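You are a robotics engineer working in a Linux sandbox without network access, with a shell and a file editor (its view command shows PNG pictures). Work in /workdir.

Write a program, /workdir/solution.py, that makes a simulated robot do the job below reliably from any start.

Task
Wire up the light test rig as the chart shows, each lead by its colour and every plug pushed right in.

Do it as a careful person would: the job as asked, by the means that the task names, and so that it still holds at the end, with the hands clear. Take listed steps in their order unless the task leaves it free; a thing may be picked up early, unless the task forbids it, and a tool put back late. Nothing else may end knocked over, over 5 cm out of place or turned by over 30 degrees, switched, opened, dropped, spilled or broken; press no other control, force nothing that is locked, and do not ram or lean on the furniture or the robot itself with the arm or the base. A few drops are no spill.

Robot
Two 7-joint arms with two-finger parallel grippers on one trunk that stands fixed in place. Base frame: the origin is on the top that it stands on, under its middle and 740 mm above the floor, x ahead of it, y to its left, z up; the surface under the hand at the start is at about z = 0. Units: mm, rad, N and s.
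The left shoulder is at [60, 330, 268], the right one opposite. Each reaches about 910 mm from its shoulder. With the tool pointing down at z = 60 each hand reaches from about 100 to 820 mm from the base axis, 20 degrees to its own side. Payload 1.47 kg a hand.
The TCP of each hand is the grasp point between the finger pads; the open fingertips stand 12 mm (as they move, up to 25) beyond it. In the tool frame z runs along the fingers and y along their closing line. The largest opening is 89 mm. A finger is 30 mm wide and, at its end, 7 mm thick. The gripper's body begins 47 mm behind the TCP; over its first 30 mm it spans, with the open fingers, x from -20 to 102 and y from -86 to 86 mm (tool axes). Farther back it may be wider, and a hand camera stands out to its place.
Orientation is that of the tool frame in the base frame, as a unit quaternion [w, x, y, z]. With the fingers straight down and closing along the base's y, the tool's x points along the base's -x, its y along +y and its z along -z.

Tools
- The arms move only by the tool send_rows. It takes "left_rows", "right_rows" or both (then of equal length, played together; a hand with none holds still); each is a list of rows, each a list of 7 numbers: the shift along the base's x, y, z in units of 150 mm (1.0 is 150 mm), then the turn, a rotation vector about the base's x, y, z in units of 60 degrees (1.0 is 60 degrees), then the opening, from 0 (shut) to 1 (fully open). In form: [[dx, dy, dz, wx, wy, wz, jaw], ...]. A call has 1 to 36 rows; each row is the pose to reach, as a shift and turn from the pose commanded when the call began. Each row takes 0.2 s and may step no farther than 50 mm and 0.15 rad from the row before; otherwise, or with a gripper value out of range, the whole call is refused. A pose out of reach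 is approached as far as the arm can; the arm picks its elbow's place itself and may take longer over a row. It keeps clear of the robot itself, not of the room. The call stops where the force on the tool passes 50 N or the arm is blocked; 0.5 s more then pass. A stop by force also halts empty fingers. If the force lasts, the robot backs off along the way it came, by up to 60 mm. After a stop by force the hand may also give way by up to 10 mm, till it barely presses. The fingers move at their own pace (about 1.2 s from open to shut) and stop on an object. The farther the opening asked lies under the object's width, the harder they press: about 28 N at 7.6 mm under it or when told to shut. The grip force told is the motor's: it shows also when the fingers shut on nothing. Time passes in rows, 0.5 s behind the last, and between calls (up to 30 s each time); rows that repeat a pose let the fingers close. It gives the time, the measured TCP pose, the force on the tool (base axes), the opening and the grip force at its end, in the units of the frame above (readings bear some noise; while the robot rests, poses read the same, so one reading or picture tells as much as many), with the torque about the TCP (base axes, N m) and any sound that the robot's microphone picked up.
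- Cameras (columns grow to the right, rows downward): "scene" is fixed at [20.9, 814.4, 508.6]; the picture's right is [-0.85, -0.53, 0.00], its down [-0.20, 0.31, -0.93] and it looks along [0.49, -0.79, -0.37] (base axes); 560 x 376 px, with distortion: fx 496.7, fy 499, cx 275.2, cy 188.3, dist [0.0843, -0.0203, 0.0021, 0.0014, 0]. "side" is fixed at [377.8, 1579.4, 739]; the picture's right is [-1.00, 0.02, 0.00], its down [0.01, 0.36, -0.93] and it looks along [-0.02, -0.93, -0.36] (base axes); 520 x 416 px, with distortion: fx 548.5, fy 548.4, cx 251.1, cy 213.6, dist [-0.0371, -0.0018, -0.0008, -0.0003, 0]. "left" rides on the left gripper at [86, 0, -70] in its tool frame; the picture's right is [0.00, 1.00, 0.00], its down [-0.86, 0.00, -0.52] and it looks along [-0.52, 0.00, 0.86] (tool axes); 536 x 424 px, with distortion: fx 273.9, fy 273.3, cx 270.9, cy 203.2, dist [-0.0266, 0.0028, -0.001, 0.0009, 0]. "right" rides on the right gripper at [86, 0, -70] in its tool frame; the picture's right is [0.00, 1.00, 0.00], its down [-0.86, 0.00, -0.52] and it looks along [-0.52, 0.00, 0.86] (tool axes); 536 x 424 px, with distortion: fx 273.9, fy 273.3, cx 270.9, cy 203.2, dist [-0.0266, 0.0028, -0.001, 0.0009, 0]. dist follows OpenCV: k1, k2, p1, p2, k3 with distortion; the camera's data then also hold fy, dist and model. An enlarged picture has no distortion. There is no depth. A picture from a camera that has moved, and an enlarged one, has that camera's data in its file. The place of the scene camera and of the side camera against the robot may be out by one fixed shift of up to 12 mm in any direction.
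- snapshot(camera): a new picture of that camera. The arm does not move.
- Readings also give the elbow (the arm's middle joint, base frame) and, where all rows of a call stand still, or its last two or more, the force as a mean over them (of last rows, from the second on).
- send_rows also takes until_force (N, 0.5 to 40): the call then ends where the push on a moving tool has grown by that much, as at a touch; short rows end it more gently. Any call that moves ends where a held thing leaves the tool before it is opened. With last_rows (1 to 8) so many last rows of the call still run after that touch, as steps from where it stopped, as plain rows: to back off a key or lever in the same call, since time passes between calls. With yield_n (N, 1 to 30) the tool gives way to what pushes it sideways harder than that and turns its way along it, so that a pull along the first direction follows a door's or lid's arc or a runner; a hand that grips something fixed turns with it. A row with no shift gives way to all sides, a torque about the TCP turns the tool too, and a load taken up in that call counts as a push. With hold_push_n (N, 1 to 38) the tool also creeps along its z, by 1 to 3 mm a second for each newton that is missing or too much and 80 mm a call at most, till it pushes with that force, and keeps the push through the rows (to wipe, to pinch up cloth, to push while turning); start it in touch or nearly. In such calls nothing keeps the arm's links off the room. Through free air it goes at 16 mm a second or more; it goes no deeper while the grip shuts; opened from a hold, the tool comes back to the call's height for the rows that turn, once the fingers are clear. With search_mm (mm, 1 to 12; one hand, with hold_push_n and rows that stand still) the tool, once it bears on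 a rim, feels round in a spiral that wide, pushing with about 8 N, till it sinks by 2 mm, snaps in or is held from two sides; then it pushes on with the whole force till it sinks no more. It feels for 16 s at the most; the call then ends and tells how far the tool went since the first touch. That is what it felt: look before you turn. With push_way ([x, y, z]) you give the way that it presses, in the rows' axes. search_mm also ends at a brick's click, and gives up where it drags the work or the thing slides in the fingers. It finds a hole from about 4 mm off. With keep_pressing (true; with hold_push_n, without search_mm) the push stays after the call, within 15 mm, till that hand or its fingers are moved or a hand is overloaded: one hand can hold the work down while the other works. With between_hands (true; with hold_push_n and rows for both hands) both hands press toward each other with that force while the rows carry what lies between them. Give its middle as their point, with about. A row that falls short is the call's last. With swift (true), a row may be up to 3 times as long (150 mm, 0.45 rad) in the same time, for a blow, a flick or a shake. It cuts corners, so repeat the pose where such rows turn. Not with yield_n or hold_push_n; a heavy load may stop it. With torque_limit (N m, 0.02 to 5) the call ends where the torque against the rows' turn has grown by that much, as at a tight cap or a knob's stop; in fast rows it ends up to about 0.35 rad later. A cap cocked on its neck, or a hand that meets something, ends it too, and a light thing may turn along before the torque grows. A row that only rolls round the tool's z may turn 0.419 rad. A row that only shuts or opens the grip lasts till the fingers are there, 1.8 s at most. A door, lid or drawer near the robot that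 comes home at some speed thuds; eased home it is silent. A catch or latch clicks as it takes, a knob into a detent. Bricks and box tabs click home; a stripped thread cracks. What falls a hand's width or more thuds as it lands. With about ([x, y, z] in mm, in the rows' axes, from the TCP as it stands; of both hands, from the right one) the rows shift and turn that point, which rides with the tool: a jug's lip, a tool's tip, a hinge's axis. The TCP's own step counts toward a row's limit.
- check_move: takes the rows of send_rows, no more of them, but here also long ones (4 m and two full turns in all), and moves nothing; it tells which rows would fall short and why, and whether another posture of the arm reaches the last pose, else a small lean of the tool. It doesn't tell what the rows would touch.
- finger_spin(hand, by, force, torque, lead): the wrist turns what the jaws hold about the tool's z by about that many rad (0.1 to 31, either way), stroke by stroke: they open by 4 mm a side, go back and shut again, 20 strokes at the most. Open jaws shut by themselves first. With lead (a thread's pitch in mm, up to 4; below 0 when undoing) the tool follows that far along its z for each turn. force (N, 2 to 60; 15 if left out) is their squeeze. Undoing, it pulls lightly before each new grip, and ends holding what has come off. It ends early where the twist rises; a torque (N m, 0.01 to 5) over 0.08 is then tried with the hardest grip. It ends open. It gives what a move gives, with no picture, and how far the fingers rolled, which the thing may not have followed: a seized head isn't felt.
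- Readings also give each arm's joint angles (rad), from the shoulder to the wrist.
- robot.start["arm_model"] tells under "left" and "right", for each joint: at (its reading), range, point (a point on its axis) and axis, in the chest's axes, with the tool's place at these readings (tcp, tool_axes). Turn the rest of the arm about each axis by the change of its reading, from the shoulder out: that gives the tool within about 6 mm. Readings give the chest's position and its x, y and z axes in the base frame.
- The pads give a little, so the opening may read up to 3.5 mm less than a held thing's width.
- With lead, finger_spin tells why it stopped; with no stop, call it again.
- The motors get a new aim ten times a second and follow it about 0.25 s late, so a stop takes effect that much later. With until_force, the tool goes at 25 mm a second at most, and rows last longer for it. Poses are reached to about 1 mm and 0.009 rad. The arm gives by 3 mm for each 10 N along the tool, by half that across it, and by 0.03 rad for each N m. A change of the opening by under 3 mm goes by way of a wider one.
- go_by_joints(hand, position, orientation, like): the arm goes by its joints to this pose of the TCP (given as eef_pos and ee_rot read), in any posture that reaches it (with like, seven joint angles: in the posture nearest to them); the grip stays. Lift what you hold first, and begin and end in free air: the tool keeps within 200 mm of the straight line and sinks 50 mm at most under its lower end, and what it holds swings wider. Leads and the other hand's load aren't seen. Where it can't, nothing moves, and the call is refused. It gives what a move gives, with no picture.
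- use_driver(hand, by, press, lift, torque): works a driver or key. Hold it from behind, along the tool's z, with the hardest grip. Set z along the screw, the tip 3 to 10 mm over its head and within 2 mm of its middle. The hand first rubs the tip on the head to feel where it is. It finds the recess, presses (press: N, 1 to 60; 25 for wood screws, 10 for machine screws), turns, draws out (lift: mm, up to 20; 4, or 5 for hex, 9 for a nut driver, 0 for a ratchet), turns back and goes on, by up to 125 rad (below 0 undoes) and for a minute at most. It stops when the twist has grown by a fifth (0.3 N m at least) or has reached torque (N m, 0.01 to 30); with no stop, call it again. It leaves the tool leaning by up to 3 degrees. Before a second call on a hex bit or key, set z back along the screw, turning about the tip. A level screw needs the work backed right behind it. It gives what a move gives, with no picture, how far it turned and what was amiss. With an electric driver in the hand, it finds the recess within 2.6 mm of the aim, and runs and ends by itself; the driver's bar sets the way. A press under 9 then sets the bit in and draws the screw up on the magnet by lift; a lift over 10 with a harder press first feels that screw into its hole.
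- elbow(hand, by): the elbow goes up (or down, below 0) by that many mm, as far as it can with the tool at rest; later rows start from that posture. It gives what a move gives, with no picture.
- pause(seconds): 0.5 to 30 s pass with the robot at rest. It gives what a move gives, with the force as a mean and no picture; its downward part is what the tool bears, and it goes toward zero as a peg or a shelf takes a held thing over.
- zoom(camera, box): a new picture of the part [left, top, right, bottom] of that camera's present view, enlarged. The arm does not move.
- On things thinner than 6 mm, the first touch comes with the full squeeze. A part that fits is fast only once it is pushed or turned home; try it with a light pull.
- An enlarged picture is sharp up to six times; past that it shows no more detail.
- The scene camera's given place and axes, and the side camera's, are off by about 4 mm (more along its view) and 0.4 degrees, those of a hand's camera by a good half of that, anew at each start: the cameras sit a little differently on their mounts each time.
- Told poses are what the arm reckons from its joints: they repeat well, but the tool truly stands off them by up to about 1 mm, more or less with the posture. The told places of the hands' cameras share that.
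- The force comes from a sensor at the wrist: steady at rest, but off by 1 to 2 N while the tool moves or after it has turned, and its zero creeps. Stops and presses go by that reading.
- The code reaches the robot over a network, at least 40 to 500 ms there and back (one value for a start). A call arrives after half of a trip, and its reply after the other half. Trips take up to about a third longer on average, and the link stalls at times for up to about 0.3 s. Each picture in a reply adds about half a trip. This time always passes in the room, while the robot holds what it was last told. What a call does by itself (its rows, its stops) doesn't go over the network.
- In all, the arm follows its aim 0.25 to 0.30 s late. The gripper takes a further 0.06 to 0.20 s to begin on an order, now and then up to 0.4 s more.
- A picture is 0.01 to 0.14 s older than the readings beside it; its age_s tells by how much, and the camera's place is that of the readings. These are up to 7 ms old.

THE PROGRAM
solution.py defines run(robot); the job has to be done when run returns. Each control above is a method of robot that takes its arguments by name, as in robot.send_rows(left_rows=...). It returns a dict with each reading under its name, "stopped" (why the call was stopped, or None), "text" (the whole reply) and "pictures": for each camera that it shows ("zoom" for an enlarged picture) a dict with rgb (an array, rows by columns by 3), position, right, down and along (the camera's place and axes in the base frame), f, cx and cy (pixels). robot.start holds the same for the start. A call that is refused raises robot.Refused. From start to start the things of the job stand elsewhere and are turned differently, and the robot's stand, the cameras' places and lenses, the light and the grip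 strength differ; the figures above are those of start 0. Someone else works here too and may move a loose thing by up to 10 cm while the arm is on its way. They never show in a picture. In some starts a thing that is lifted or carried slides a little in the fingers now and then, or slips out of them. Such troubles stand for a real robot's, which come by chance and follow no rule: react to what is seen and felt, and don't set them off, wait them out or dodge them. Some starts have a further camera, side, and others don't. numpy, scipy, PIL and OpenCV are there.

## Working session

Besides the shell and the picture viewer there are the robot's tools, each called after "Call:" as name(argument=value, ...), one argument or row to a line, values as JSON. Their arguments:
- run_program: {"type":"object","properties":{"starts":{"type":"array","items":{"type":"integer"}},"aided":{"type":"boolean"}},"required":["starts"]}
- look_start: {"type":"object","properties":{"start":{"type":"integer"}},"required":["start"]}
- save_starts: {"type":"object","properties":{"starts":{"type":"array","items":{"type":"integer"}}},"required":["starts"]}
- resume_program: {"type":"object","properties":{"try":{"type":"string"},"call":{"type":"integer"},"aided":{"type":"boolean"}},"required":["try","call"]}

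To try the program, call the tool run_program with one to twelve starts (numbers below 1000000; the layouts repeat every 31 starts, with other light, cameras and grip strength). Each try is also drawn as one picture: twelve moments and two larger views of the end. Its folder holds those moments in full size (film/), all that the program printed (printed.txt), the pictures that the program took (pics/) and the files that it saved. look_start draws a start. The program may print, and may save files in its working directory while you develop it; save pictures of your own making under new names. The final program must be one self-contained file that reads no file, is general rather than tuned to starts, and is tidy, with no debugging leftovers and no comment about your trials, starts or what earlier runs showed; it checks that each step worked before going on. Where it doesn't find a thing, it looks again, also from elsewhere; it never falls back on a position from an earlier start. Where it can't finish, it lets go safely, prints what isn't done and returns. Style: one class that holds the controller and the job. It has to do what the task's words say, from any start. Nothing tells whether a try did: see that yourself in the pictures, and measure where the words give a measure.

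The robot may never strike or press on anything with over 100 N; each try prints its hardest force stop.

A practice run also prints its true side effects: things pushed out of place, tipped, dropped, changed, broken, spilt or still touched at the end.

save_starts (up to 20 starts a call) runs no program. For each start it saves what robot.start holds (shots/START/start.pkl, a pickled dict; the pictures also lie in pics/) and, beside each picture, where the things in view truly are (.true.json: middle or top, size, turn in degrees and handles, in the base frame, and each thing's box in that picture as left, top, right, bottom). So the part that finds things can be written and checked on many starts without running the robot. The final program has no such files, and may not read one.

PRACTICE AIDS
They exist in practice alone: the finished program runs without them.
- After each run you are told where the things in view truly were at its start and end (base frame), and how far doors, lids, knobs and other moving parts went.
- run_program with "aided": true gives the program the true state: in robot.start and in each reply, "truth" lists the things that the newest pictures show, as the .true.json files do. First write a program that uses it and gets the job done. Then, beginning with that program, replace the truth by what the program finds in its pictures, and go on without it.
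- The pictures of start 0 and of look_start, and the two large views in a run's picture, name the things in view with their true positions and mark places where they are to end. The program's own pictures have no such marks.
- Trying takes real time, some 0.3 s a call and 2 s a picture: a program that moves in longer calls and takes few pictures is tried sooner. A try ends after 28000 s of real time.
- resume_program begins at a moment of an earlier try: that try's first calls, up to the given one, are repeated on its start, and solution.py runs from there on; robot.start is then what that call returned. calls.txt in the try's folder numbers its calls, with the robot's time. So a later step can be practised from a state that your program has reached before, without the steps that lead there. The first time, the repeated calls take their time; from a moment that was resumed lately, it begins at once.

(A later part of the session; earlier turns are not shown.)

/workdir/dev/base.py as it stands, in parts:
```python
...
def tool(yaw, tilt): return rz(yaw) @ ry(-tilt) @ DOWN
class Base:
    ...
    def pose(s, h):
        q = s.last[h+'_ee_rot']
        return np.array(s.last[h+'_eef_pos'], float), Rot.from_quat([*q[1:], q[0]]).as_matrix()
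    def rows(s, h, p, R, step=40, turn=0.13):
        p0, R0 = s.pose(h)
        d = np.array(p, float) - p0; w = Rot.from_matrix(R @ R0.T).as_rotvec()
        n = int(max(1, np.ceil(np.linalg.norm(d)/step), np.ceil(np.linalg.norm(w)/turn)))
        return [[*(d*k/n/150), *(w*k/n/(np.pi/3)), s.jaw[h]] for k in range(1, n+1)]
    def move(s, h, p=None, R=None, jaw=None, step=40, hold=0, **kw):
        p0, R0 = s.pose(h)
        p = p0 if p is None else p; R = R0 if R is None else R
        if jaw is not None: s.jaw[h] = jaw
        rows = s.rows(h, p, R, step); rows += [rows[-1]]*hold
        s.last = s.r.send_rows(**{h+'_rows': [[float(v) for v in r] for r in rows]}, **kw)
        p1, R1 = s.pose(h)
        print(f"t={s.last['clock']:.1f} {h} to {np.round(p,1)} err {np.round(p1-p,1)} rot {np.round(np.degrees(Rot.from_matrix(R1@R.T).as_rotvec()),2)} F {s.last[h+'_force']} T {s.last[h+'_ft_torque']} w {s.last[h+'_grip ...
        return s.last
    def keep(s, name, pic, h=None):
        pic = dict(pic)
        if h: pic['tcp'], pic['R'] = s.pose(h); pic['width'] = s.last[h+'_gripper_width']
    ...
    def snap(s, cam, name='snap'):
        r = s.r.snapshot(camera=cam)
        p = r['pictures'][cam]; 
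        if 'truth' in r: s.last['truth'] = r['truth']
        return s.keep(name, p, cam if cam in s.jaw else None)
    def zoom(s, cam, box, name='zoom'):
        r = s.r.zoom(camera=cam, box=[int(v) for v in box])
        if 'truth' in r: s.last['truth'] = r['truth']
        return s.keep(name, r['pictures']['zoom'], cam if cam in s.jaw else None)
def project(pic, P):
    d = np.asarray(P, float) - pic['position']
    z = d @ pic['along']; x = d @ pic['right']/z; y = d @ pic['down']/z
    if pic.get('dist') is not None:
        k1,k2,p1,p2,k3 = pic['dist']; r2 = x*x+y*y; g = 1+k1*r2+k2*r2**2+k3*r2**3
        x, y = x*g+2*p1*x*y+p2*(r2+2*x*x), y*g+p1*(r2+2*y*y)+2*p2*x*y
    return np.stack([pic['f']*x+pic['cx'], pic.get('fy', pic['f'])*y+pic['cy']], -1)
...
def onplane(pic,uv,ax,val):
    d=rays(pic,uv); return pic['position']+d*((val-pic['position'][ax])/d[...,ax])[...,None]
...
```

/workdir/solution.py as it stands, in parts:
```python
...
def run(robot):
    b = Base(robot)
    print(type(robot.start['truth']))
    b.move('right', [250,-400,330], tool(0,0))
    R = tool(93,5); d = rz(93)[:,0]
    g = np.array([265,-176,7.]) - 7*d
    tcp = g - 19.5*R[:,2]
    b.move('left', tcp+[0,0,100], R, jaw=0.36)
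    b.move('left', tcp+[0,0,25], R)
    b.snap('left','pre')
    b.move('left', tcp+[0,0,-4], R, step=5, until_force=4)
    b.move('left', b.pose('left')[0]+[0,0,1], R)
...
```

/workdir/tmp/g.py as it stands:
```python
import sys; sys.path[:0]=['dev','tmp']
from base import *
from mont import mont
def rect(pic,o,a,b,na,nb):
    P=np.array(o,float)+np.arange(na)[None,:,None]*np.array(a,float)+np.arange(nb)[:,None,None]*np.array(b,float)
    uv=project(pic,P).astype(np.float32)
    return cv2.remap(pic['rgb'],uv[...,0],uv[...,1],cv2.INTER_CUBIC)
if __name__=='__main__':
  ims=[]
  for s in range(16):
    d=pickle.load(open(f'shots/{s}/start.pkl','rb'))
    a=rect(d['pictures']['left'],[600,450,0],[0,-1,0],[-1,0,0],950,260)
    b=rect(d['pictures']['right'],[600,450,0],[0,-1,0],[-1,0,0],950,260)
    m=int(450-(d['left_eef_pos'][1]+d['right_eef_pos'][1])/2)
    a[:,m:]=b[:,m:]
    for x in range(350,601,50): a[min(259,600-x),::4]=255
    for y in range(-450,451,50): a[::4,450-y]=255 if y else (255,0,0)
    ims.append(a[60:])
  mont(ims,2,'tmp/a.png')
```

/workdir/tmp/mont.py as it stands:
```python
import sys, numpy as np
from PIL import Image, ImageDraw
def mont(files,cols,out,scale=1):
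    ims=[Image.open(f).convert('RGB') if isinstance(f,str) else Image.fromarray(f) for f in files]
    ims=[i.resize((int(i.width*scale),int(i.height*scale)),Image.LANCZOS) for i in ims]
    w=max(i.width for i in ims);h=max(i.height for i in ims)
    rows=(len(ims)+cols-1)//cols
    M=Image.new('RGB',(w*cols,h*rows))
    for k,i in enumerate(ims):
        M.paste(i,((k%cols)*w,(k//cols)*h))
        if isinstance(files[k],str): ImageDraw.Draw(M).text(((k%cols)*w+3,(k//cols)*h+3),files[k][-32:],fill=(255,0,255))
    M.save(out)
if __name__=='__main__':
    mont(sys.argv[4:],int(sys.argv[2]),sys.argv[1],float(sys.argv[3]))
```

```bash
cd /workdir; cat > tmp/k.py <<'E'
import sys,glob,re; sys.path[:0]=['dev','tmp']
from g import *
np.set_printoptions(precision=3,suppress=True,linewidth=200)
st=pickle.load(open('shots/0/start.pkl','rb'))
class Arm:
    def __init__(s,m):
        s.at=np.array(m['at']);s.pt=np.array(m['point'])+[0,0,268];s.ax=np.array(m['axis']);s.ax/=np.linalg.norm(s.ax,axis=1)[:,None];s.tcp=np.array(m['tcp'])+[0,0,268];s.R=np.array(m['tool_axes']).T;s.rng=np.array(m['range'])
    def fk(s,q):
        R=np.eye(3);t=np.zeros(3);P=[];A=[]
        for i in range(7):
            P.append(R@s.pt[i]+t);A.append(R@s.ax[i])
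            R=R@cv2.Rodrigues(s.ax[i]*(q[i]-s.at[i]))[0]; t=P[-1]-R@s.pt[i]
        return R@s.tcp+t,R@s.R,np.array(P),np.array(A)
    def ik(s,q,p,R):
        for it in range(20):
            p0,R0,P,A=s.fk(q); e=np.r_[(p-p0)/1000,cv2.Rodrigues(R@R0.T)[0].ravel()]
            if np.abs(e).max()<1e-4:break
            J=np.vstack([np.cross(A,p0-P).T/1000,A.T])
            q=np.clip(q+J.T@np.linalg.solve(J@J.T+1e-5*np.eye(6),e),s.rng[:,0],s.rng[:,1])
        return q
if __name__=='__main__':
  for run in ('002','004','005'):
    q={h:np.array(st[h+'_joint angles']) for h in ('left','right')}
    for l in open(f'runs/{run}_start0/printed.txt'):
        m=re.match(r't=\S+ (\w+) to .* q (\[.*\])',l)
        if not m: continue
        h=m[1];q1=np.array(eval(m[2]));a=Arm(st['arm_model'][h])
        p0,R0,_,_=a.fk(q[h]);p1,R1,P,A=a.fk(q1);w=Rot.from_matrix(R1@R0.T).as_rotvec();x=q[h]
        if np.abs(q1-q[h]).max()>0.1:
            for k in np.linspace(0,1,20): x=a.ik(x,p0+k*(p1-p0),Rot.from_rotvec(w*k).as_matrix()@R0)
            print(run,h,q1,x-q1,P[2].round(),P[3].round())
        q[h]=q1
  print(onplane(st['pictures']['right'],np.array([[88,287.],[2,135]]),2,0))
  for s in range(16):
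    d=pickle.load(open(f'shots/{s}/start.pkl','rb')); print(s,d['right_elbow'],d['right_joint angles'],d['left_elbow'])
E
python3 tmp/k.py
```

```text
002 left [ 0.761 -0.916  0.222  2.967 -0.977  0.691 -1.527] [ 0.007  0.002 -0.006 -0.001 -0.006  0.005  0.004] [-108.  490.  447.] [-94. 460. 487.]
002 left [ 0.384 -0.112  0.141  2.712 -1.581  0.279 -1.107] [ 0.01   0.    -0.01   0.    -0.     0.001 -0.   ] [ 30. 342. 559.] [ 75. 316. 565.]
002 left [ 0.565  0.417  0.192  1.955  0.307  1.199 -2.559] [ 0.016 -0.001 -0.018 -0.     0.007  0.002 -0.005] [160. 266. 536.] [195. 233. 515.]
002 left [ 0.405 -0.66  -0.04   2.557 -0.026  1.246 -2.761] [-0.038  0.001  0.031  0.     0.02  -0.    -0.02 ] [-105.  401.  500.] [-66. 386. 532.]
002 right [ 0.838 -0.901 -0.124  2.988 -0.791  0.73  -1.881] [ 0.009 -0.    -0.009 -0.001 -0.009  0.005  0.006] [ -94. -501.  450.] [ -67. -481.  491.]
002 right [ 0.431 -0.169 -0.045  2.768 -1.717  0.225 -1.101] [ 0.028 -0.    -0.028  0.    -0.     0.004 -0.002] [  15. -351.  557.] [  63. -331.  566.]
002 right [ 0.909  0.159 -0.49   2.33   0.295  1.197 -2.927] [-0.049 -0.004  0.05   0.001 -0.008 -0.002  0.007] [  88. -293.  557.] [ 136. -272.  550.]
004 left [ 0.918 -0.74  -0.396  2.857 -0.312  1.007 -2.351] [ 0.011 -0.003 -0.011 -0.001 -0.009  0.002  0.008] [-60. 487. 484.] [-22. 471. 517.]
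004 right [ 0.635 -0.625  0.086  2.501  0.051  1.267 -0.361] [ 0.023  0.001 -0.019  0.    -0.012 -0.001  0.012] [ -78. -432.  506.] [ -47. -403.  536.]
004 right [ 0.024 -0.75   0.552  2.484  0.375  1.347  1.934] [-0.014 -0.006  0.009 -0.001  0.008  0.004 -0.008] [-140. -335.  482.] [-108. -306.  513.]
004 right [ 0.34  -0.778  0.131  2.871  1.325  1.002  1.26 ] [-0.002 -0.     0.002 -0.     0.001  0.001 -0.   ] [-134. -399.  477.] [-101. -380.  513.]
004 left [ 0.59  -0.684 -0.056  2.861 -0.044  0.969 -0.995] [ 0.003  0.    -0.003 -0.    -0.002  0.     0.002] [-94. 433. 495.] [-58. 413. 528.]
004 left [ 0.038 -0.744  0.243  2.428  0.298  1.557  0.883] [ 0.003  0.001 -0.002  0.    -0.001 -0.001  0.002] [-138.  338.  484.] [-101.  324.  518.]
005 right [ 0.93  -0.798 -0.389  2.293 -0.281  1.604 -2.505] [ 0.073 -0.022 -0.039 -0.003 -0.034  0.016  0.043] [ -65. -498.  473.] [ -29. -483.  507.]
005 left [ 1.136  0.201 -0.026  1.934 -0.038  1.073 -0.747] [ 0.038  0.    -0.04   0.     0.009 -0.    -0.007] [ 85. 277. 555.] [108. 231. 545.]
005 left [ 1.166 -0.482 -0.232  1.854 -0.178  1.698 -2.211] [-0.028  0.003  0.018  0.     0.009 -0.002 -0.01 ] [  6. 455. 528.] [ 35. 418. 551.]
005 left [ 1.175 -0.564 -0.262  2.197 -0.213  1.449 -2.169] [-0.021  0.003  0.015  0.001  0.009 -0.002 -0.009] [ -0. 475. 516.] [ 29. 440. 543.]
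005 left [ 1.087 -0.201 -0.618  2.616 -0.262  0.63  -2.457] [ 0.03  -0.004 -0.031 -0.001 -0.012  0.002  0.009] [ 33. 382. 555.] [ 79. 359. 564.]
005 left [ 1.117  0.052 -0.658  2.58  -0.01   0.445 -2.669] [ 0.003  0.    -0.003  0.     0.    -0.    -0.   ] [ 67. 316. 561.] [114. 293. 558.]
005 left [ 1.141 -0.194 -0.691  2.498 -0.237  0.728 -2.508] [-0.062  0.009  0.062  0.001  0.022 -0.003 -0.016] [ 36. 381. 556.] [ 83. 359. 563.]
[[ 745.286 -588.409    0.   ]
 [ 393.527 -607.205   -0.   ]]
0 [26.8, -442.2, 541.9] [1.096, -0.559, -0.433, 2.135, -0.225, 1.525, -2.409] [43.0, 401.0, 557.1]
1 [34.0, -417.9, 550.9] [1.056, -0.469, -0.401, 2.152, -0.178, 1.429, -2.423] [37.1, 416.0, 551.9]
2 [78.8, -454.9, 536.9] [1.403, -0.539, -0.845, 2.171, -0.403, 1.365, -2.423] [42.0, 401.0, 557.0]
3 [29.1, -438.1, 544.0] [1.091, -0.541, -0.436, 2.185, -0.222, 1.457, -2.405] [42.8, 344.0, 565.1]
4 [80.0, -450.8, 538.8] [1.407, -0.522, -0.852, 2.168, -0.394, 1.354, -2.424] [34.7, 419.0, 551.1]
5 [27.0, -350.0, 562.9] [0.707, -0.305, 0.122, 2.155, 0.037, 1.288, -2.33] [-12.0, 443.9, 533.1]
6 [77.9, -288.0, 561.9] [-1.079, -0.23, 0.742, 1.922, 0.157, 1.395, 2.761] [127.0, 285.9, 554.9]
7 [41.2, -393.0, 557.9] [1.007, -0.384, -0.342, 2.063, -0.127, 1.443, -2.436] [19.0, 457.9, 533.9]
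8 [28.8, -527.0, 489.0] [1.241, -0.86, -0.717, 2.286, -0.524, 1.574, -2.419] [47.0, 343.1, 565.0]
9 [53.9, -334.0, 566.1] [0.658, -0.202, 0.01, 1.819, 0.0, 1.524, -2.471] [23.0, 476.1, 524.9]
10 [40.1, -409.1, 554.0] [1.066, -0.431, -0.398, 2.119, -0.164, 1.428, -2.417] [19.0, 378.8, 559.0]
11 [32.0, -438.0, 544.3] [1.121, -0.539, -0.435, 2.035, -0.218, 1.602, -2.405] [44.8, 363.0, 563.0]
12 [32.1, -413.0, 553.1] [1.023, -0.457, -0.368, 2.091, -0.159, 1.48, -2.436] [92.9, 394.0, 557.0]
13 [32.9, -514.0, 500.2] [1.244, -0.805, -0.696, 2.211, -0.483, 1.597, -2.438] [41.9, 402.1, 555.9]
14 [58.9, -327.1, 565.8] [0.632, -0.173, 0.061, 1.916, 0.01, 1.4, -2.452] [-33.9, 423.2, 535.1]
15 [32.8, -419.1, 550.9] [1.056, -0.475, -0.401, 2.157, -0.182, 1.429, -2.423] [48.9, 446.7, 542.0]
```

```bash
cd /workdir; sed -i "s/b.move('right', \[250,-400,330\], tool(0,0))/b.move('right', [380,-310,480], tool(-60,0))/" solution.py
```

```text
(no output)
```

Call:
run_program(
  starts=[0],
  aided=true,
)

```text
start 0: the program ran to its end; ended at 46 s after 41 calls; force stops 0; side effects: none; picture: runs/006_start0/film.png
truly, at the start (base frame, mm): red lead middle [250.0, -282.0, 3.0]; red plug middle [225.0, -178.0, 7.0], turned 2.0 degrees; red plug middle [265.0, -176.0, 7.0], turned 3.0 degrees; yellow lead middle [316.0, 85.0, 3.0]; yellow plug middle [315.0, -22.0, 7.0], turned 10.0 degrees; yellow plug middle [354.0, -15.0, 7.0], turned -160.0 degrees; blue lead middle [378.0, -256.0, 3.0]; blue plug middle [363.0, -148.0, 7.0], turned 179.0 degrees; blue plug middle [403.0, -150.0, 7.0], turned -3.0 degrees; black lead middle [188.0, 113.0, 2.0]; black plug middle [229.0, -51.0, 7.0], turned 21.0 degrees; black plug middle [266.0, -36.0, 7.0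], turned 21.0 degrees
truly, at the end (base frame, mm): red lead middle [317.0, 97.0, 11.0]; red plug middle [209.0, 171.0, 7.0], turned 28.0 degrees; red plug middle [440.0, 160.0, 41.0], turned 75.0 degrees; yellow lead middle [316.0, 85.0, 3.0]; yellow plug middle [315.0, -22.0, 7.0], turned 11.0 degrees; yellow plug middle [354.0, -15.0, 7.0], turned 9.0 degrees; blue lead middle [378.0, -256.0, 3.0]; blue plug middle [363.0, -148.0, 7.0], turned 179.0 degrees; blue plug middle [403.0, -150.0, 7.0], turned -3.0 degrees; black lead middle [188.0, 113.0, 2.0]; black plug middle [229.0, -51.0, 7.0], turned 21.0 degrees; black plug middle [266.0, -36.0, 7.0], turned 21.0 degrees; cartridge fuse middle [374.0, 454.0, 19.0], turned -90.0 degrees; cartridge fuse middle [329.0, 454.0, 19.0], turned -90.0 degrees; red link plug middle [275.0, 458.0, 26.0], turned -90.0 degrees; red link plug middle [225.0, 458.0, 26.0], turned -90.0 degrees
419.3 160.   59.4] err [-1.  -0.4 -0.5] rot [-0.47 -0.16  0.21] F [0.3, -0.1, 0.3] T [0.03, -0.04, 0.02] w 14.0 g 27.2 stop None q [1.063, 0.051, -0.604, 2.587, -0.01, 0.431, -2.667]
     red plug [209.0, 171.0, 7.0] 29.0 90
     red plug [428.0, 159.0, 40.0] 88.0 90
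t=31.0 left to [423.3 160.   59.4] err [-0.4  0.2 -0. ] rot [-0.    0.19  0.11] F [-1.5, -0.9, 0.7] T [0.03, -0.03, 0.01] w 14.0 g 27.7 stop None q [1.058, 0.066, -0.6, 2.564, 0.002, 0.449, -2.683]
t=32.3 left to [425.3 160.   59.4] err [-2.   0.2 -0. ] rot [0.33 0.07 0.24] F [-7.2, 0.9, 3.9] T [0.03, -0.03, 0.06] w 14.0 g 28.3 stop None q [1.059, 0.068, -0.602, 2.562, -0.012, 0.449, -2.667]
t=33.9 left to [427.3 160.   59.4] err [-3.2  0.3 -0.5] rot [ 0.13  0.53 -0.34] F [-14.5, 1.2, 5.8] T [0.08, 0.01, 0.07] w 13.6 g 27.7 stop None q [1.052, 0.072, -0.597, 2.557, 0.01, 0.456, -2.698]
t=35.8 left to [429.3 160.   59.4] err [-1.1  0.1 -1.6] rot [ 0.11 -0.16  0.12] F [-15.7, 0.9, 4.1] T [0.09, 0.09, 0.06] w 13.6 g 27.6 stop None q [1.049, 0.086, -0.595, 2.552, 0.014, 0.44, -2.695]
t=37.3 left to [431.3 160.   59.4] err [-0.2  0.2 -1. ] rot [ 0.13  0.19 -0.45] F [-12.6, 0.4, 0.7] T [0.04, 0.15, 0.03] w 13.6 g 28.1 stop None q [1.042, 0.093, -0.592, 2.538, 0.028, 0.454, -2.719]
t=38.5 left to [433.3 160.   59.4] err [-1.3  0.2 -0.8] rot [0.11 0.64 0.  ] F [-16.2, 0.5, 1.2] T [0.04, 0.24, 0.04] w 13.6 g 28.6 stop None q [1.037, 0.098, -0.588, 2.531, 0.044, 0.463, -2.726]
t=40.0 left to [435.3 160.   59.4] err [-3.2  0.1 -0.9] rot [-0.12  0.3   0.22] F [-20.5, 1.2, 1.7] T [0.02, 0.41, 0.04] w 13.6 g 27.8 stop None q [1.037, 0.094, -0.586, 2.536, 0.044, 0.452, -2.723]
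t=41.8 left to [437.3 160.   59.4] err [-0.9  0.  -0.6] rot [-0.11  0.3  -0.12] F [-23.8, 1.0, 2.5] T [0.06, 0.39, 0.05] w 13.6 g 27.7 stop None q [1.028, 0.108, -0.581, 2.522, 0.058, 0.456, -2.744]
     red plug [209.0, 171.0, 7.0] 28.0 90
     red plug [440.0, 160.0, 41.0] 70.0 94
t=43.5 left to [436.4 160.   58.8] err [0.1 0.1 0.1] rot [-0.    0.11  0.11] F [-0.1, -0.6, 0.2] T [0.1, -0.09, 0.02] w 27.2 g 0.0 stop None q [1.023, 0.108, -0.578, 2.519, 0.059, 0.459, -2.745]
     red plug [209.0, 171.0, 7.0] 28.0 90
     red plug [440.0, 160.0, 41.0] 75.0 93
t=45.0 left to [423.3 160.  139.4] err [12.1 -1.3  4.8] rot [-0.35 -2.22  0.1 ] F [0.4, 0.0, 0.2] T [0.03, -0.01, 0.01] w 27.2 g 0.2 stop None q [1.014, -0.169, -0.567, 2.489, -0.22, 0.691, -2.532]
     red plug [209.0, 171.0, 7.0] 28.0 90
     red plug [440.0, 160.0, 41.0] 75.0 93
```

```bash
cd /workdir; head -32 runs/006_start0/printed.txt | cut -c1-200; python3 tmp/mont.py tmp/a.png 4 0.75 $(ls runs/006_start0/pics/*.png | tail -n +5|head -16)
```

```text
<class 'list'>
t=2.4 right to [ 380 -310  480] err [0.  0.2 0.5] rot [0.06 0.1  0.25] F [0.7, 2.5, -0.9] T [-0.39, 0.07, 0.03] w 88.8 g 0.1 stop None q [0.77, -0.461, -0.449, 1.677, -0.201, 1.878, -1.799]
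t=5.7 left to [ 265.5 -184.7  126.4] err [ 0.6 -0.3  0.2] rot [ 0.03 -0.14  0.24] F [0.1, 0.6, 1.0] T [-0.1, 0.07, -0.01] w 31.6 g 0.2 stop None q [1.265, 0.445, -0.077, 1.731, 0.005, 1.047, -0.323]
t=6.9 left to [ 265.5 -184.7   51.4] err [-0.8  0.2 -0.1] rot [ 0.03 -0.13 -0.01] F [-0.3, 0.3, 0.2] T [-0.05, 0.04, -0.02] w 31.6 g 0.0 stop None q [1.253, 0.559, -0.058, 1.791, 0.003, 0.874, -0.318]
t=9.2 left to [ 265.5 -184.7   22.4] err [ 0.2 -0.1  3.4] rot [-0.22  0.12 -0.32] F [-0.5, -0.3, 0.8] T [0.02, -0.02, 0.01] w 31.6 g 0.0 stop stopped in row 6 (left hand): the force on the tool change
t=10.1 left to [ 265.7 -184.8   26.8] err [0.4 0.3 0. ] rot [0.26 0.43 0.26] F [0.0, 0.3, 0.3] T [-0.06, 0.0, 0.0] w 31.6 g 0.1 stop None q [1.241, 0.611, -0.049, 1.784, 0.009, 0.836, -0.321]
t=11.8 left to [ 266.1 -184.5   26.8] err [ 0.  -0.2  0. ] rot [0. 0. 0.] F [-0.1, 0.3, 0.4] T [-0.04, -0.02, 0.01] w 14.0 g 28.2 stop None q [1.241, 0.613, -0.049, 1.784, 0.009, 0.836, -0.321]
t=13.4 left to [ 265.5 -184.7  146.4] err [-0.3 -0.1  0.3] rot [-0.13 -0.3  -0.01] F [-0.1, 0.0, 0.4] T [0.0, -0.03, 0.0] w 14.0 g 28.2 stop None q [1.234, 0.417, -0.037, 1.714, -0.019, 1.091, -0.309]
     red plug [220.0, -178.0, 7.0] 8.0 90
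     red plug [265.0, -176.0, 127.0] -162.0 89
t=15.6 left to [ 265 -183  300] err [-0.2  0.3 -0.3] rot [ 0.35  0.04 -0.08] F [-0.4, 0.4, 0.1] T [-0.02, -0.05, 0.0] w 13.6 g 27.9 stop None q [1.211, 0.342, -0.009, 1.377, -0.026, 1.51, -0.314]
     red plug [215.0, -173.0, 13.0] 27.0 60
     red plug [264.0, -173.0, 281.0] 180.0 90
t=17.5 left to [ 265 -183  450] err [ -0.4   1.  -14.6] rot [-0.29 -0.13 -0.08] F [-0.2, -0.2, -0.2] T [0.03, -0.04, -0.01] w 13.6 g 27.6 stop None q [1.201, 0.73, 0.019, 0.326, -0.047, 2.162, -0.33]
     red plug [208.0, -166.0, 94.0] 70.0 22
     red plug [264.0, -173.0, 416.0] -176.0 90
t=21.2 left to [300 100 450] err [-0.2  0.2  0. ] rot [0.22 0.19 0.12] F [0.1, -0.2, -0.1] T [0.05, -0.06, 0.02] w 14.0 g 27.6 stop None q [1.155, -0.468, -0.225, 1.84, -0.173, 1.712, -2.217]
     red plug [203.0, 178.0, 109.0] -12.0 15
     red plug [309.0, 100.0, 431.0] 91.0 90
t=23.5 left to [300 100 350] err [ 0.3 -0.3  0.2] rot [-0.22 -0.04 -0.24] F [0.2, 0.0, -0.2] T [0.02, -0.05, 0.02] w 14.0 g 27.7 stop None q [1.133, -0.565, -0.234, 2.206, -0.195, 1.435, -2.196]
     red plug [240.0, 104.0, 22.0] -6.0 23
     red plug [310.0, 100.0, 331.0] 88.0 90
t=26.6 left to [393.3 160.  109.4] err [ 0.6 -0.1 -0.8] rot [ 0.33 -0.16  0.24] F [0.1, -0.1, -0.3] T [0.01, -0.07, 0.03] w 14.0 g 27.9 stop None q [1.038, -0.192, -0.564, 2.618, -0.257, 0.623, -2.454
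     red plug [205.0, 169.0, 7.0] 29.0 90
     red plug [403.0, 160.0, 90.0] 87.0 90
t=27.8 left to [419.3 160.   59.4] err [0.2 0.5 1. ] rot [ 0.01  0.19 -0.34] F [0.6, -0.3, 0.1] T [0.05, 0.01, 0.02] w 14.0 g 28.0 stop None q [1.063, 0.052, -0.606, 2.576, -0.017, 0.447, -2.672]
t=28.7 left to [419.3 160.   59.4] err [-1.  -0.4 -0.5] rot [-0.47 -0.16  0.21] F [0.3, -0.1, 0.3] T [0.03, -0.04, 0.02] w 14.0 g 27.2 stop None q [1.063, 0.051, -0.604, 2.587, -0.01, 0.431, -2.667]
     red plug [209.0, 171.0, 7.0] 29.0 90
     red plug [428.0, 159.0, 40.0] 88.0 90
t=31.0 left to [423.3 160.   59.4] err [-0.4  0.2 -0. ] rot [-0.    0.19  0.11] F [-1.5, -0.9, 0.7] T [0.03, -0.03, 0.01] w 14.0 g 27.7 stop None q [1.058, 0.066, -0.6, 2.564, 0.002, 0.449, -2.683]
t=32.3 left to [425.3 160.   59.4] err [-2.   0.2 -0. ] rot [0.33 0.07 0.24] F [-7.2, 0.9, 3.9] T [0.03, -0.03, 0.06] w 14.0 g 28.3 stop None q [1.059, 0.068, -0.602, 2.562, -0.012, 0.449, -2.667]
t=33.9 left to [427.3 160.   59.4] err [-3.2  0.3 -0.5] rot [ 0.13  0.53 -0.34] F [-14.5, 1.2, 5.8] T [0.08, 0.01, 0.07] w 13.6 g 27.7 stop None q [1.052, 0.072, -0.597, 2.557, 0.01, 0.456, -2.698]
```

View /workdir/tmp/a.png

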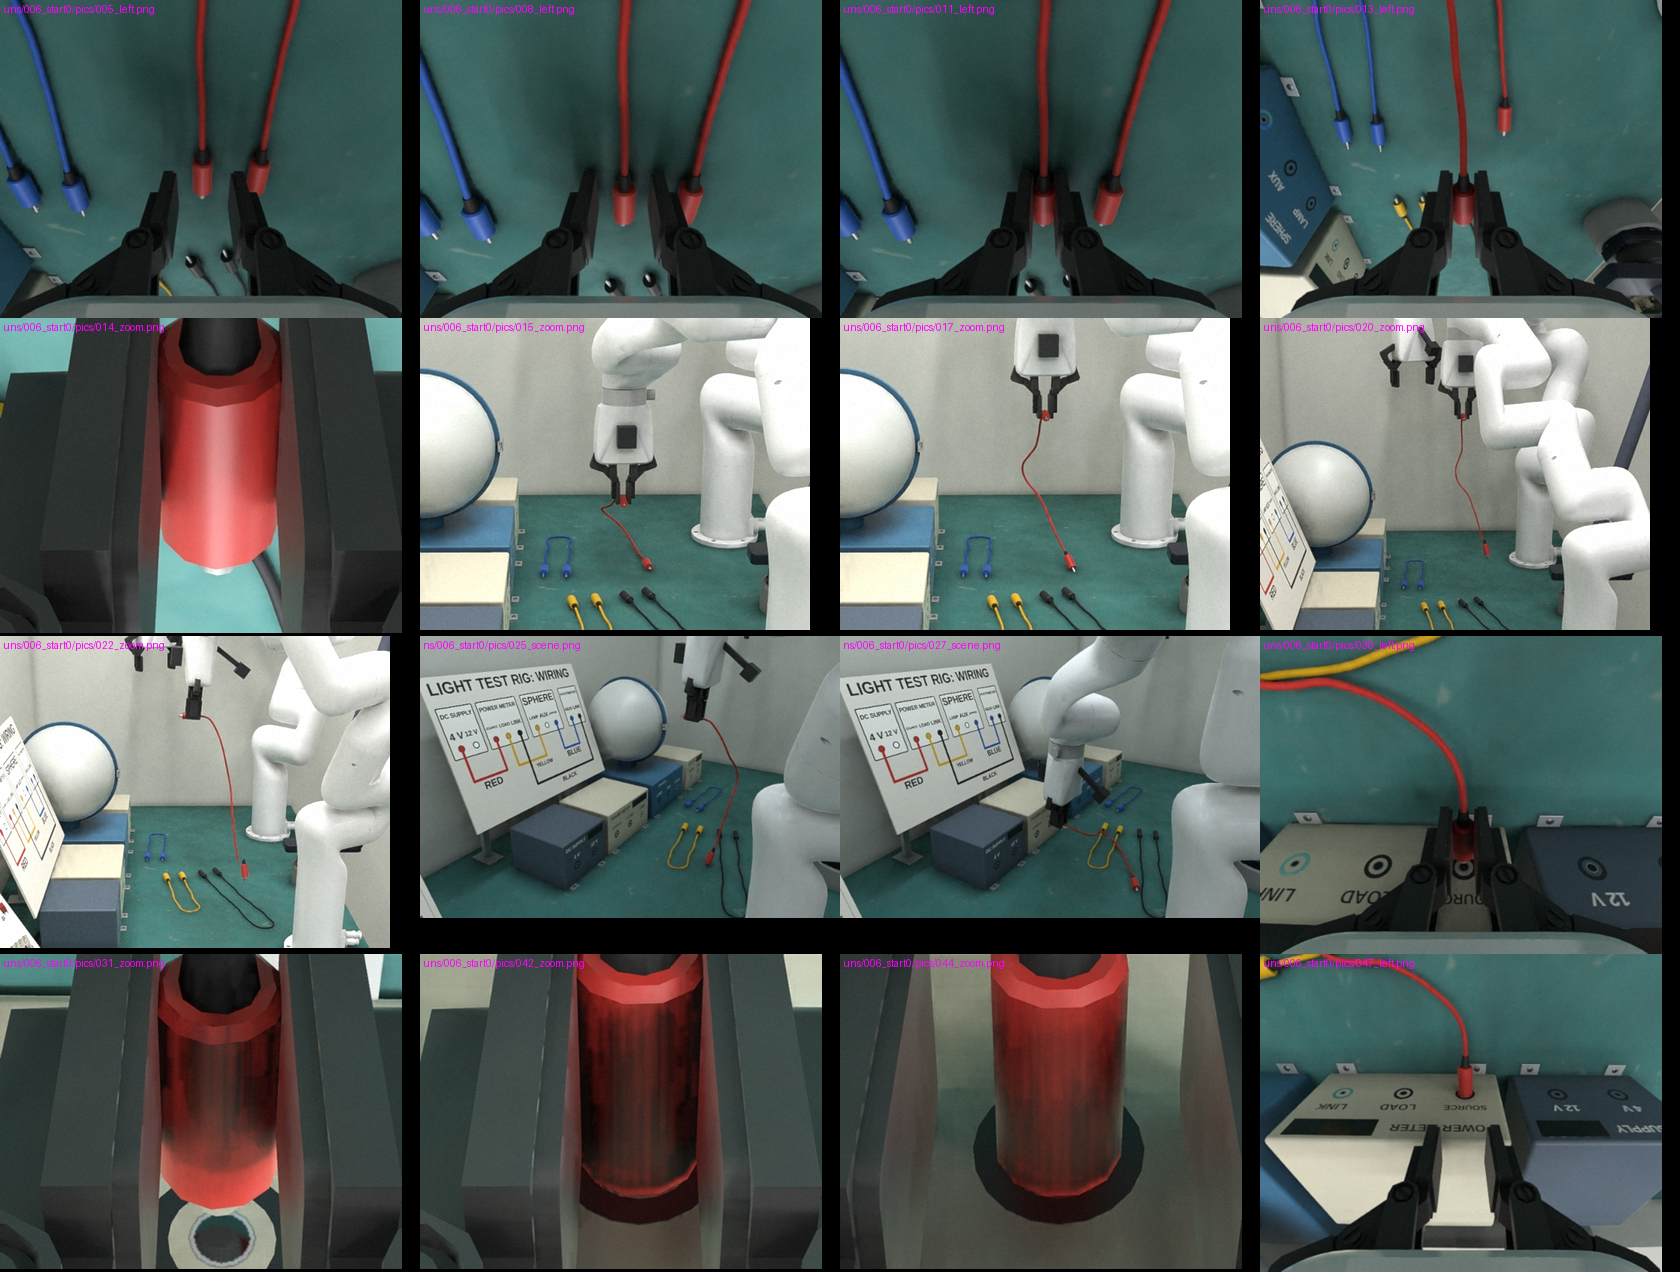

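```bash
cd /workdir; sed -n 20,28p runs/006_start0/calls.txt; python3 - <<'E'
s=open('dev/base.py').read()
s=s.replace("        s.n = 0\n","        s.n = 0\n        s.cmd = {h: s.pose(h) for h in s.jaw}\n")
s=s.replace("""turn=0.13):
        p0, R0 = s.pose(h)""","""turn=0.13):
        p0, R0 = s.cmd[h]""")
s=s.replace("""**kw):
        p0, R0 = s.pose(h)""","""**kw):
        p0, R0 = s.cmd[h]""")
s=s.replace("""        p1, R1 = s.pose(h)
""","""        p1, R1 = s.pose(h)
        s.cmd[h] = (p1, R1) if s.last['stopped'] or 'hold_push_n' in kw or 'yield_n' in kw else (np.array(p,float), R)
        extra = s.last['text'].split('chest axes')[1].split('\\n')[1:]
""")
s=s.replace("""stop {s.last['stopped']} q {s.last[h+'_joint angles']}""","""{extra}""")
open('dev/base.py','w').write(s)
E
cat dev/base.py > solution.py; cat >> solution.py <<'E'
def plugs(b,name):
    for t in b.last['truth']:
        if t['name'].startswith(name) and t['centre'][2]>20: print('    ',t['name'],t['centre'],t.get('yaw'),t.get('tilt'))
def run(robot):
    b = Base(robot)
    b.move('right', [350,-150,300], tool(-170,0), jaw=0.3)
    b.move('right', [380,-60,230], tool(-280,10))
    b.move('right', [420,-20,140], tool(-280,30))
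    p = b.snap('right'); u,v = project(p,[440,160,45]); box=[u-45,v-36,u+45,v+36]
    R = tool(0,5)
    tcp = np.array([456-21,160,40.]) - 19.5*R[:,2]
    def look(): b.zoom('right',box); plugs(b,'red p')
    look()
    for off in ([0,3,0],[0,2,0],[0,1,0],[0,0,2],[0,0,1],[0,0,-1]):
        b.move('left', tcp+[-16,0,0]+off, R)
        b.move('left', tcp+[-4,0,0]+off, R, step=1, until_force=6); plugs(b,'red p')
    b.move('left', tcp+[-15,2,1], R); look()
    b.move('left', hold=3, hold_push_n=18, search_mm=4, push_way=[1,0,0]); look()
    b.move('left', jaw=0.25); look()
    p=b.pose('left')[0]
    b.move('left', p+[-30,0,0]); b.move('left', jaw=9/88.8); look()
    b.move('left', p+[-5,0,0], step=1, until_force=15); look()
    b.move('left', p+[-5,0,0], step=1, until_force=28); look()
    b.move('left', p+[-30,0,0]); b.move('left', jaw=0.25); look()
    b.move('left', p); b.move('left', jaw=0)
    for k in range(1,9):
        b.move('left', p+[-k,0,0])
    look()
E
```

```text
20 23.5 s send_rows
21 23.6 s snapshot
22 26.6 s send_rows
23 26.7 s snapshot
24 27.8 s send_rows
25 28.7 s send_rows
26 28.8 s snapshot
27 29.1 s zoom
28 31.0 s send_rows
```

Call:
resume_program(
  try="006_start0",
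  call=24,
  aided=true,
)

```text
start 0: the program ran to its end; ended at 91 s after 44 calls; force stops 0; side effects: rig red lead b is still touched; picture: runs/007_start0/film.png
truly, at the start (base frame, mm): red lead middle [250.0, -282.0, 3.0]; red plug middle [225.0, -178.0, 7.0], turned 2.0 degrees; red plug middle [265.0, -176.0, 7.0], turned 3.0 degrees; yellow lead middle [316.0, 85.0, 3.0]; yellow plug middle [315.0, -22.0, 7.0], turned 10.0 degrees; yellow plug middle [354.0, -15.0, 7.0], turned -160.0 degrees; blue lead middle [378.0, -256.0, 3.0]; blue plug middle [363.0, -148.0, 7.0], turned 179.0 degrees; blue plug middle [403.0, -150.0, 7.0], turned -3.0 degrees; black lead middle [188.0, 113.0, 2.0]; black plug middle [229.0, -51.0, 7.0], turned 21.0 degrees; black plug middle [266.0, -36.0, 7.0], turned 21.0 degrees
truly, at the end (base frame, mm): red lead middle [315.0, 97.0, 11.0]; red plug middle [209.0, 171.0, 7.0], turned 29.0 degrees; red plug middle [432.0, 160.0, 41.0], turned 70.0 degrees; yellow lead middle [316.0, 85.0, 3.0]; yellow plug middle [315.0, -22.0, 7.0], turned 11.0 degrees; yellow plug middle [354.0, -15.0, 7.0], turned 9.0 degrees; blue lead middle [378.0, -256.0, 3.0]; blue plug middle [363.0, -148.0, 7.0], turned 179.0 degrees; blue plug middle [403.0, -150.0, 7.0], turned -3.0 degrees; black lead middle [188.0, 113.0, 2.0]; black plug middle [229.0, -51.0, 7.0], turned 21.0 degrees; black plug middle [266.0, -36.0, 7.0], turned 21.0 degrees; cartridge fuse middle [374.0, 454.0, 19.0], turned -90.0 degrees; cartridge fuse middle [329.0, 454.0, 19.0], turned -90.0 degrees; red link plug middle [275.0, 458.0, 26.0], turned -90.0 degrees; red link plug middle [225.0, 458.0, 26.0], turned -90.0 degrees
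, 0.0] w 8.8 g 0.0 []
     red plug [441.0, 160.0, 42.0] 82.0 92
t=74.2 left to [427.6 160.6  60.6] err [-16.4   0.1  -0.3] rot [ 0.    0.23 -0.23] F [-1.3, 0.0, 0.6] T [0.02, 0.07, 0.0] w 8.8 g 0.1 ["stopped in row 18 (left hand): the force on the tool changed by as much as was asked; the commanded pose now lies on the row's line, as far along as the tool got"]
     red plug [440.0, 160.0, 41.0] 79.0 92
t=78.3 left to [427.6 160.6  60.6] err [-16.2   0.3  -2.3] rot [ 0.35  1.49 -0.24] F [-3.6, -0.1, 1.2] T [0.0, -0.05, 0.0] w 8.8 g 0.1 ["stopped in row 16 (left hand): the force on the tool changed by as much as was asked; the commanded pose now lies on the row's line, as far along as the tool got"]
     red plug [440.0, 160.0, 41.0] 68.0 94
t=79.4 left to [402.6 160.6  60.6] err [ 0.7  0.1 -0.5] rot [-0.   -0.12 -0.11] F [0.1, 0.0, 0.0] T [0.01, 0.02, 0.01] w 8.8 g 0.1 []
t=80.7 left to [402.6 160.6  60.6] err [ 0.7  0.1 -0.6] rot [-0.   -0.12 -0.11] F [-0.2, -0.2, -0.2] T [0.03, -0.03, 0.01] w 21.6 g 0.1 []
     red plug [440.0, 160.0, 41.0] 70.0 94
t=81.7 left to [432.6 160.6  60.6] err [ 0.7  0.4 -0.4] rot [ 0.   -0.   -0.11] F [-0.3, 0.3, 0.1] T [-0.03, -0.04, 0.01] w 21.6 g 0.0 []
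t=83.2 left to [432.6 160.6  60.6] err [ 0.6  0.4 -0.4] rot [ 0.   -0.   -0.11] F [-0.3, -0.5, 0.1] T [-0.01, 0.02, -0.01] w 13.6 g 28.0 []
t=84.1 left to [431.6 160.6  60.6] err [ 1.6  0.3 -0.5] rot [-0.   -0.11  0.  ] F [2.4, 0.8, -0.2] T [0.03, -0.03, 0.03] w 13.6 g 27.5 []
t=84.9 left to [430.6 160.6  60.6] err [ 2.5  0.3 -0.5] rot [-0.   -0.23  0.  ] F [5.5, 0.0, 0.1] T [0.04, -0.04, 0.02] w 13.6 g 28.3 []
t=85.8 left to [429.6 160.6  60.6] err [ 3.5  0.3 -0.5] rot [-0.   -0.23  0.  ] F [5.8, 0.0, 0.0] T [0.03, -0.02, 0.02] w 13.6 g 27.7 []
t=86.7 left to [428.6 160.6  60.6] err [ 4.4  0.3 -0.6] rot [-0.   -0.46  0.  ] F [8.6, -0.8, 0.1] T [0.03, -0.05, 0.0] w 13.6 g 28.5 []
t=87.5 left to [427.6 160.6  60.6] err [ 4.7  0.2 -0.5] rot [-0.   -0.46  0.12] F [9.1, 0.2, -0.1] T [0.02, -0.05, 0.03] w 13.6 g 27.8 []
t=88.4 left to [426.6 160.6  60.6] err [ 4.5  0.3 -0.7] rot [-0.   -0.46  0.  ] F [8.9, -1.0, 0.1] T [0.01, -0.07, 0.0] w 13.6 g 28.0 []
t=89.2 left to [425.6 160.6  60.6] err [ 5.   0.1 -0.7] rot [-0.   -0.46  0.12] F [9.0, 0.1, 0.0] T [0.05, -0.07, 0.02] w 13.6 g 27.7 []
t=90.3 left to [424.6 160.6  60.6] err [ 0.6  0.3 -0.7] rot [ 0.11 -0.12  0.  ] F [0.4, 0.9, 0.8] T [-0.01, -0.05, 0.03] w 13.6 g 27.6 ['heard: pop']
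     red plug [432.0, 160.0, 41.0] 70.0 93
```

```bash
cd /workdir; ls runs; d=$(ls -d runs/007*); cat $d/printed.txt | sed 's/the commanded pose is now the measured one/CMD/; s/(the readings are from after the stop)//' | head -28| cut -c1-420; python3 tmp/mont.py tmp/a.png 4 0.75 $(ls $d/pics/*.png | tail -n 10)
```

```text
002_start0
003_start0
004_start0
005_start0
006_start0
007_start0
t=31.5 right to [ 350 -150  300] err [-0.4 -0.6 -0.4] rot [-0.36  0.2  -0.24] F [1.0, 5.1, -2.3] T [-0.78, 0.1, 0.05] w 26.8 g 0.1 []
t=35.2 right to [380 -60 230] err [-0.3 -0.3  0.7] rot [-0.16 -0.15 -0.2 ] F [1.4, 3.3, -1.7] T [-0.46, 0.16, 0.04] w 26.8 g 0.0 []
t=36.4 right to [420 -20 140] err [ 0.2 -0.6  0.3] rot [-0.05  0.07  0.36] F [1.7, 4.1, -2.2] T [-0.37, 0.15, 0.1] w 26.8 g 0.0 []
     red plug [428.0, 160.0, 41.0] 90.0 90
t=37.8 left to [417.3 163.   59.4] err [-0.9 -0.3 -0.5] rot [-0.35 -0.04  0.21] F [0.0, -0.3, -0.2] T [0.05, -0.07, 0.02] w 13.6 g 28.1 []
t=40.6 left to [429.3 163.   59.4] err [-7.1 -0.3 -1.6] rot [-0.35  0.3   0.1 ] F [-0.9, 0.0, -0.2] T [-0.02, 0.06, 0.0] w 13.6 g 28.0 ["stopped in row 11 (left hand): the force on the tool changed by as much as was asked; the commanded pose now lies on the row's line, as far along as the tool got"]
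     red plug [431.0, 162.0, 39.0] 91.0 90
t=41.5 left to [417.3 162.   59.4] err [0.2 0.1 0.9] rot [ 0.11 -0.39  0.12] F [-0.1, 0.0, -0.1] T [0.0, -0.02, 0.01] w 13.6 g 28.2 []
t=44.3 left to [429.3 162.   59.4] err [-4.7 -1.4  1.1] rot [ 0.01 -0.16 -0.23] F [-0.9, -0.1, 0.2] T [-0.05, -0.04, -0.01] w 14.0 g 27.9 ["stopped in row 11 (left hand): the force on the tool changed by as much as was asked; the commanded pose now lies on the row's line, as far along as the tool got"]
     red plug [434.0, 160.0, 41.0] 78.0 92
t=45.2 left to [417.3 161.   59.4] err [ 0.2  1.  -0.1] rot [-0.01 -0.16  0.34] F [0.1, 0.1, 0.1] T [-0.02, 0.02, 0.0] w 14.0 g 28.2 []
t=47.8 left to [429.3 161.   59.4] err [-6.6  0.5 -0.4] rot [ 0.   -0.04  0.  ] F [-1.5, -0.4, 0.6] T [-0.04, -0.09, -0.01] w 13.6 g 27.8 ["stopped in row 10 (left hand): the force on the tool changed by as much as was asked; the commanded pose now lies on the row's line, as far along as the tool got"]
     red plug [432.0, 161.0, 40.0] 80.0 92
t=48.7 left to [417.3 160.   61.4] err [-0.2  1.   0.4] rot [ 0.34 -0.39  0.13] F [-0.4, 0.2, -0.1] T [-0.02, -0.06, 0.0] w 13.6 g 27.8 []
t=51.7 left to [429.3 160.   61.4] err [-3.5  0.3 -0.3] rot [ 0.12 -0.04 -0.11] F [3.2, -1.9, -4.4] T [-0.08, 0.08, -0.07] w 14.0 g 28.0 ["stopped in row 12 (left hand): the force on the tool changed by as much as was asked; the commanded pose now lies on the row's line, as far along as the tool got"]
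     red plug [435.0, 160.0, 42.0] 85.0 91
t=52.6 left to [417.3 160.   60.4] err [-1.   0.8  0.5] rot [ 0.21 -0.04  0.47] F [0.3, -0.1, 0.4] T [0.01, 0.06, -0.01] w 14.0 g 28.2 []
t=54.8 left to [429.3 160.   60.4] err [-7.3  0.2  0.4] rot [ 0.1  -0.16  0.35] F [-0.3, -1.2, -0.2] T [0.03, -0.07, -0.01] w 13.6 g 27.9 ["stopped in row 8 (left hand): the force on the tool changed by as much as was asked; the commanded pose now lies on the row's line, as far along as the tool got"]
     red plug [431.0, 160.0, 42.0] 84.0 91
t=55.7 left to [417.3 160.   58.4] err [-0.   0.5 -0. ] rot [ 0.23 -0.04 -0.1 ] F [-0.2, 0.0, -0.3] T [0.01, -0.03, 0.01] w 13.6 g 27.8 []
t=58.4 left to [429.3 160.   58.4] err [-5.9  0.3  1.1] rot [ 0.23 -0.16  0.01] F [-2.1, 1.2, 2.4] T [-0.05, -0.16, 0.04] w 13.6 g 27.9 ["stopped in row 10 (left hand): the force on the tool changed by as much as was asked; the commanded pose now lies on the row's line, as far along as the tool got"]
     red plug [432.0, 160.0, 40.0] 70.0 94
t=59.3 left to [418.3 162.   60.4] err [-0.3  0.  -0.8] rot [-0.11  0.19 -0.  ] F [-0.1, 0.2, -0.3] T [-0.04, 0.0, 0.01] w 13.6 g 28.3 []
     red plug [427.0, 162.0, 41.0] 72.0 93
t=66.0 left to [418.3 162.   60.4] err [14.4 -1.4  0.3] rot [-1.48  3.05 -0.18] F [-0.8, 0.0, 0.6] T [0.0, -0.01, 0.01] w 13.6 g 27.5 ['heard: snap', 'stopped in row 4 (left hand): it sank and bears again, or is held from two sides; CMD']
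     red plug [441.0, 160.0, 41.0] 80.0 92
t=67.5 left to [432.7 160.6  60.7] err [-0.1  0.  -0.1] rot [0. 0. 0.] F [-0.2, -0.4, 0.0] T [0.06, -0.03, 0.01] w 22.4 g 0.1 []
     red plug [441.0, 160.0, 42.0] 81.0 92
```

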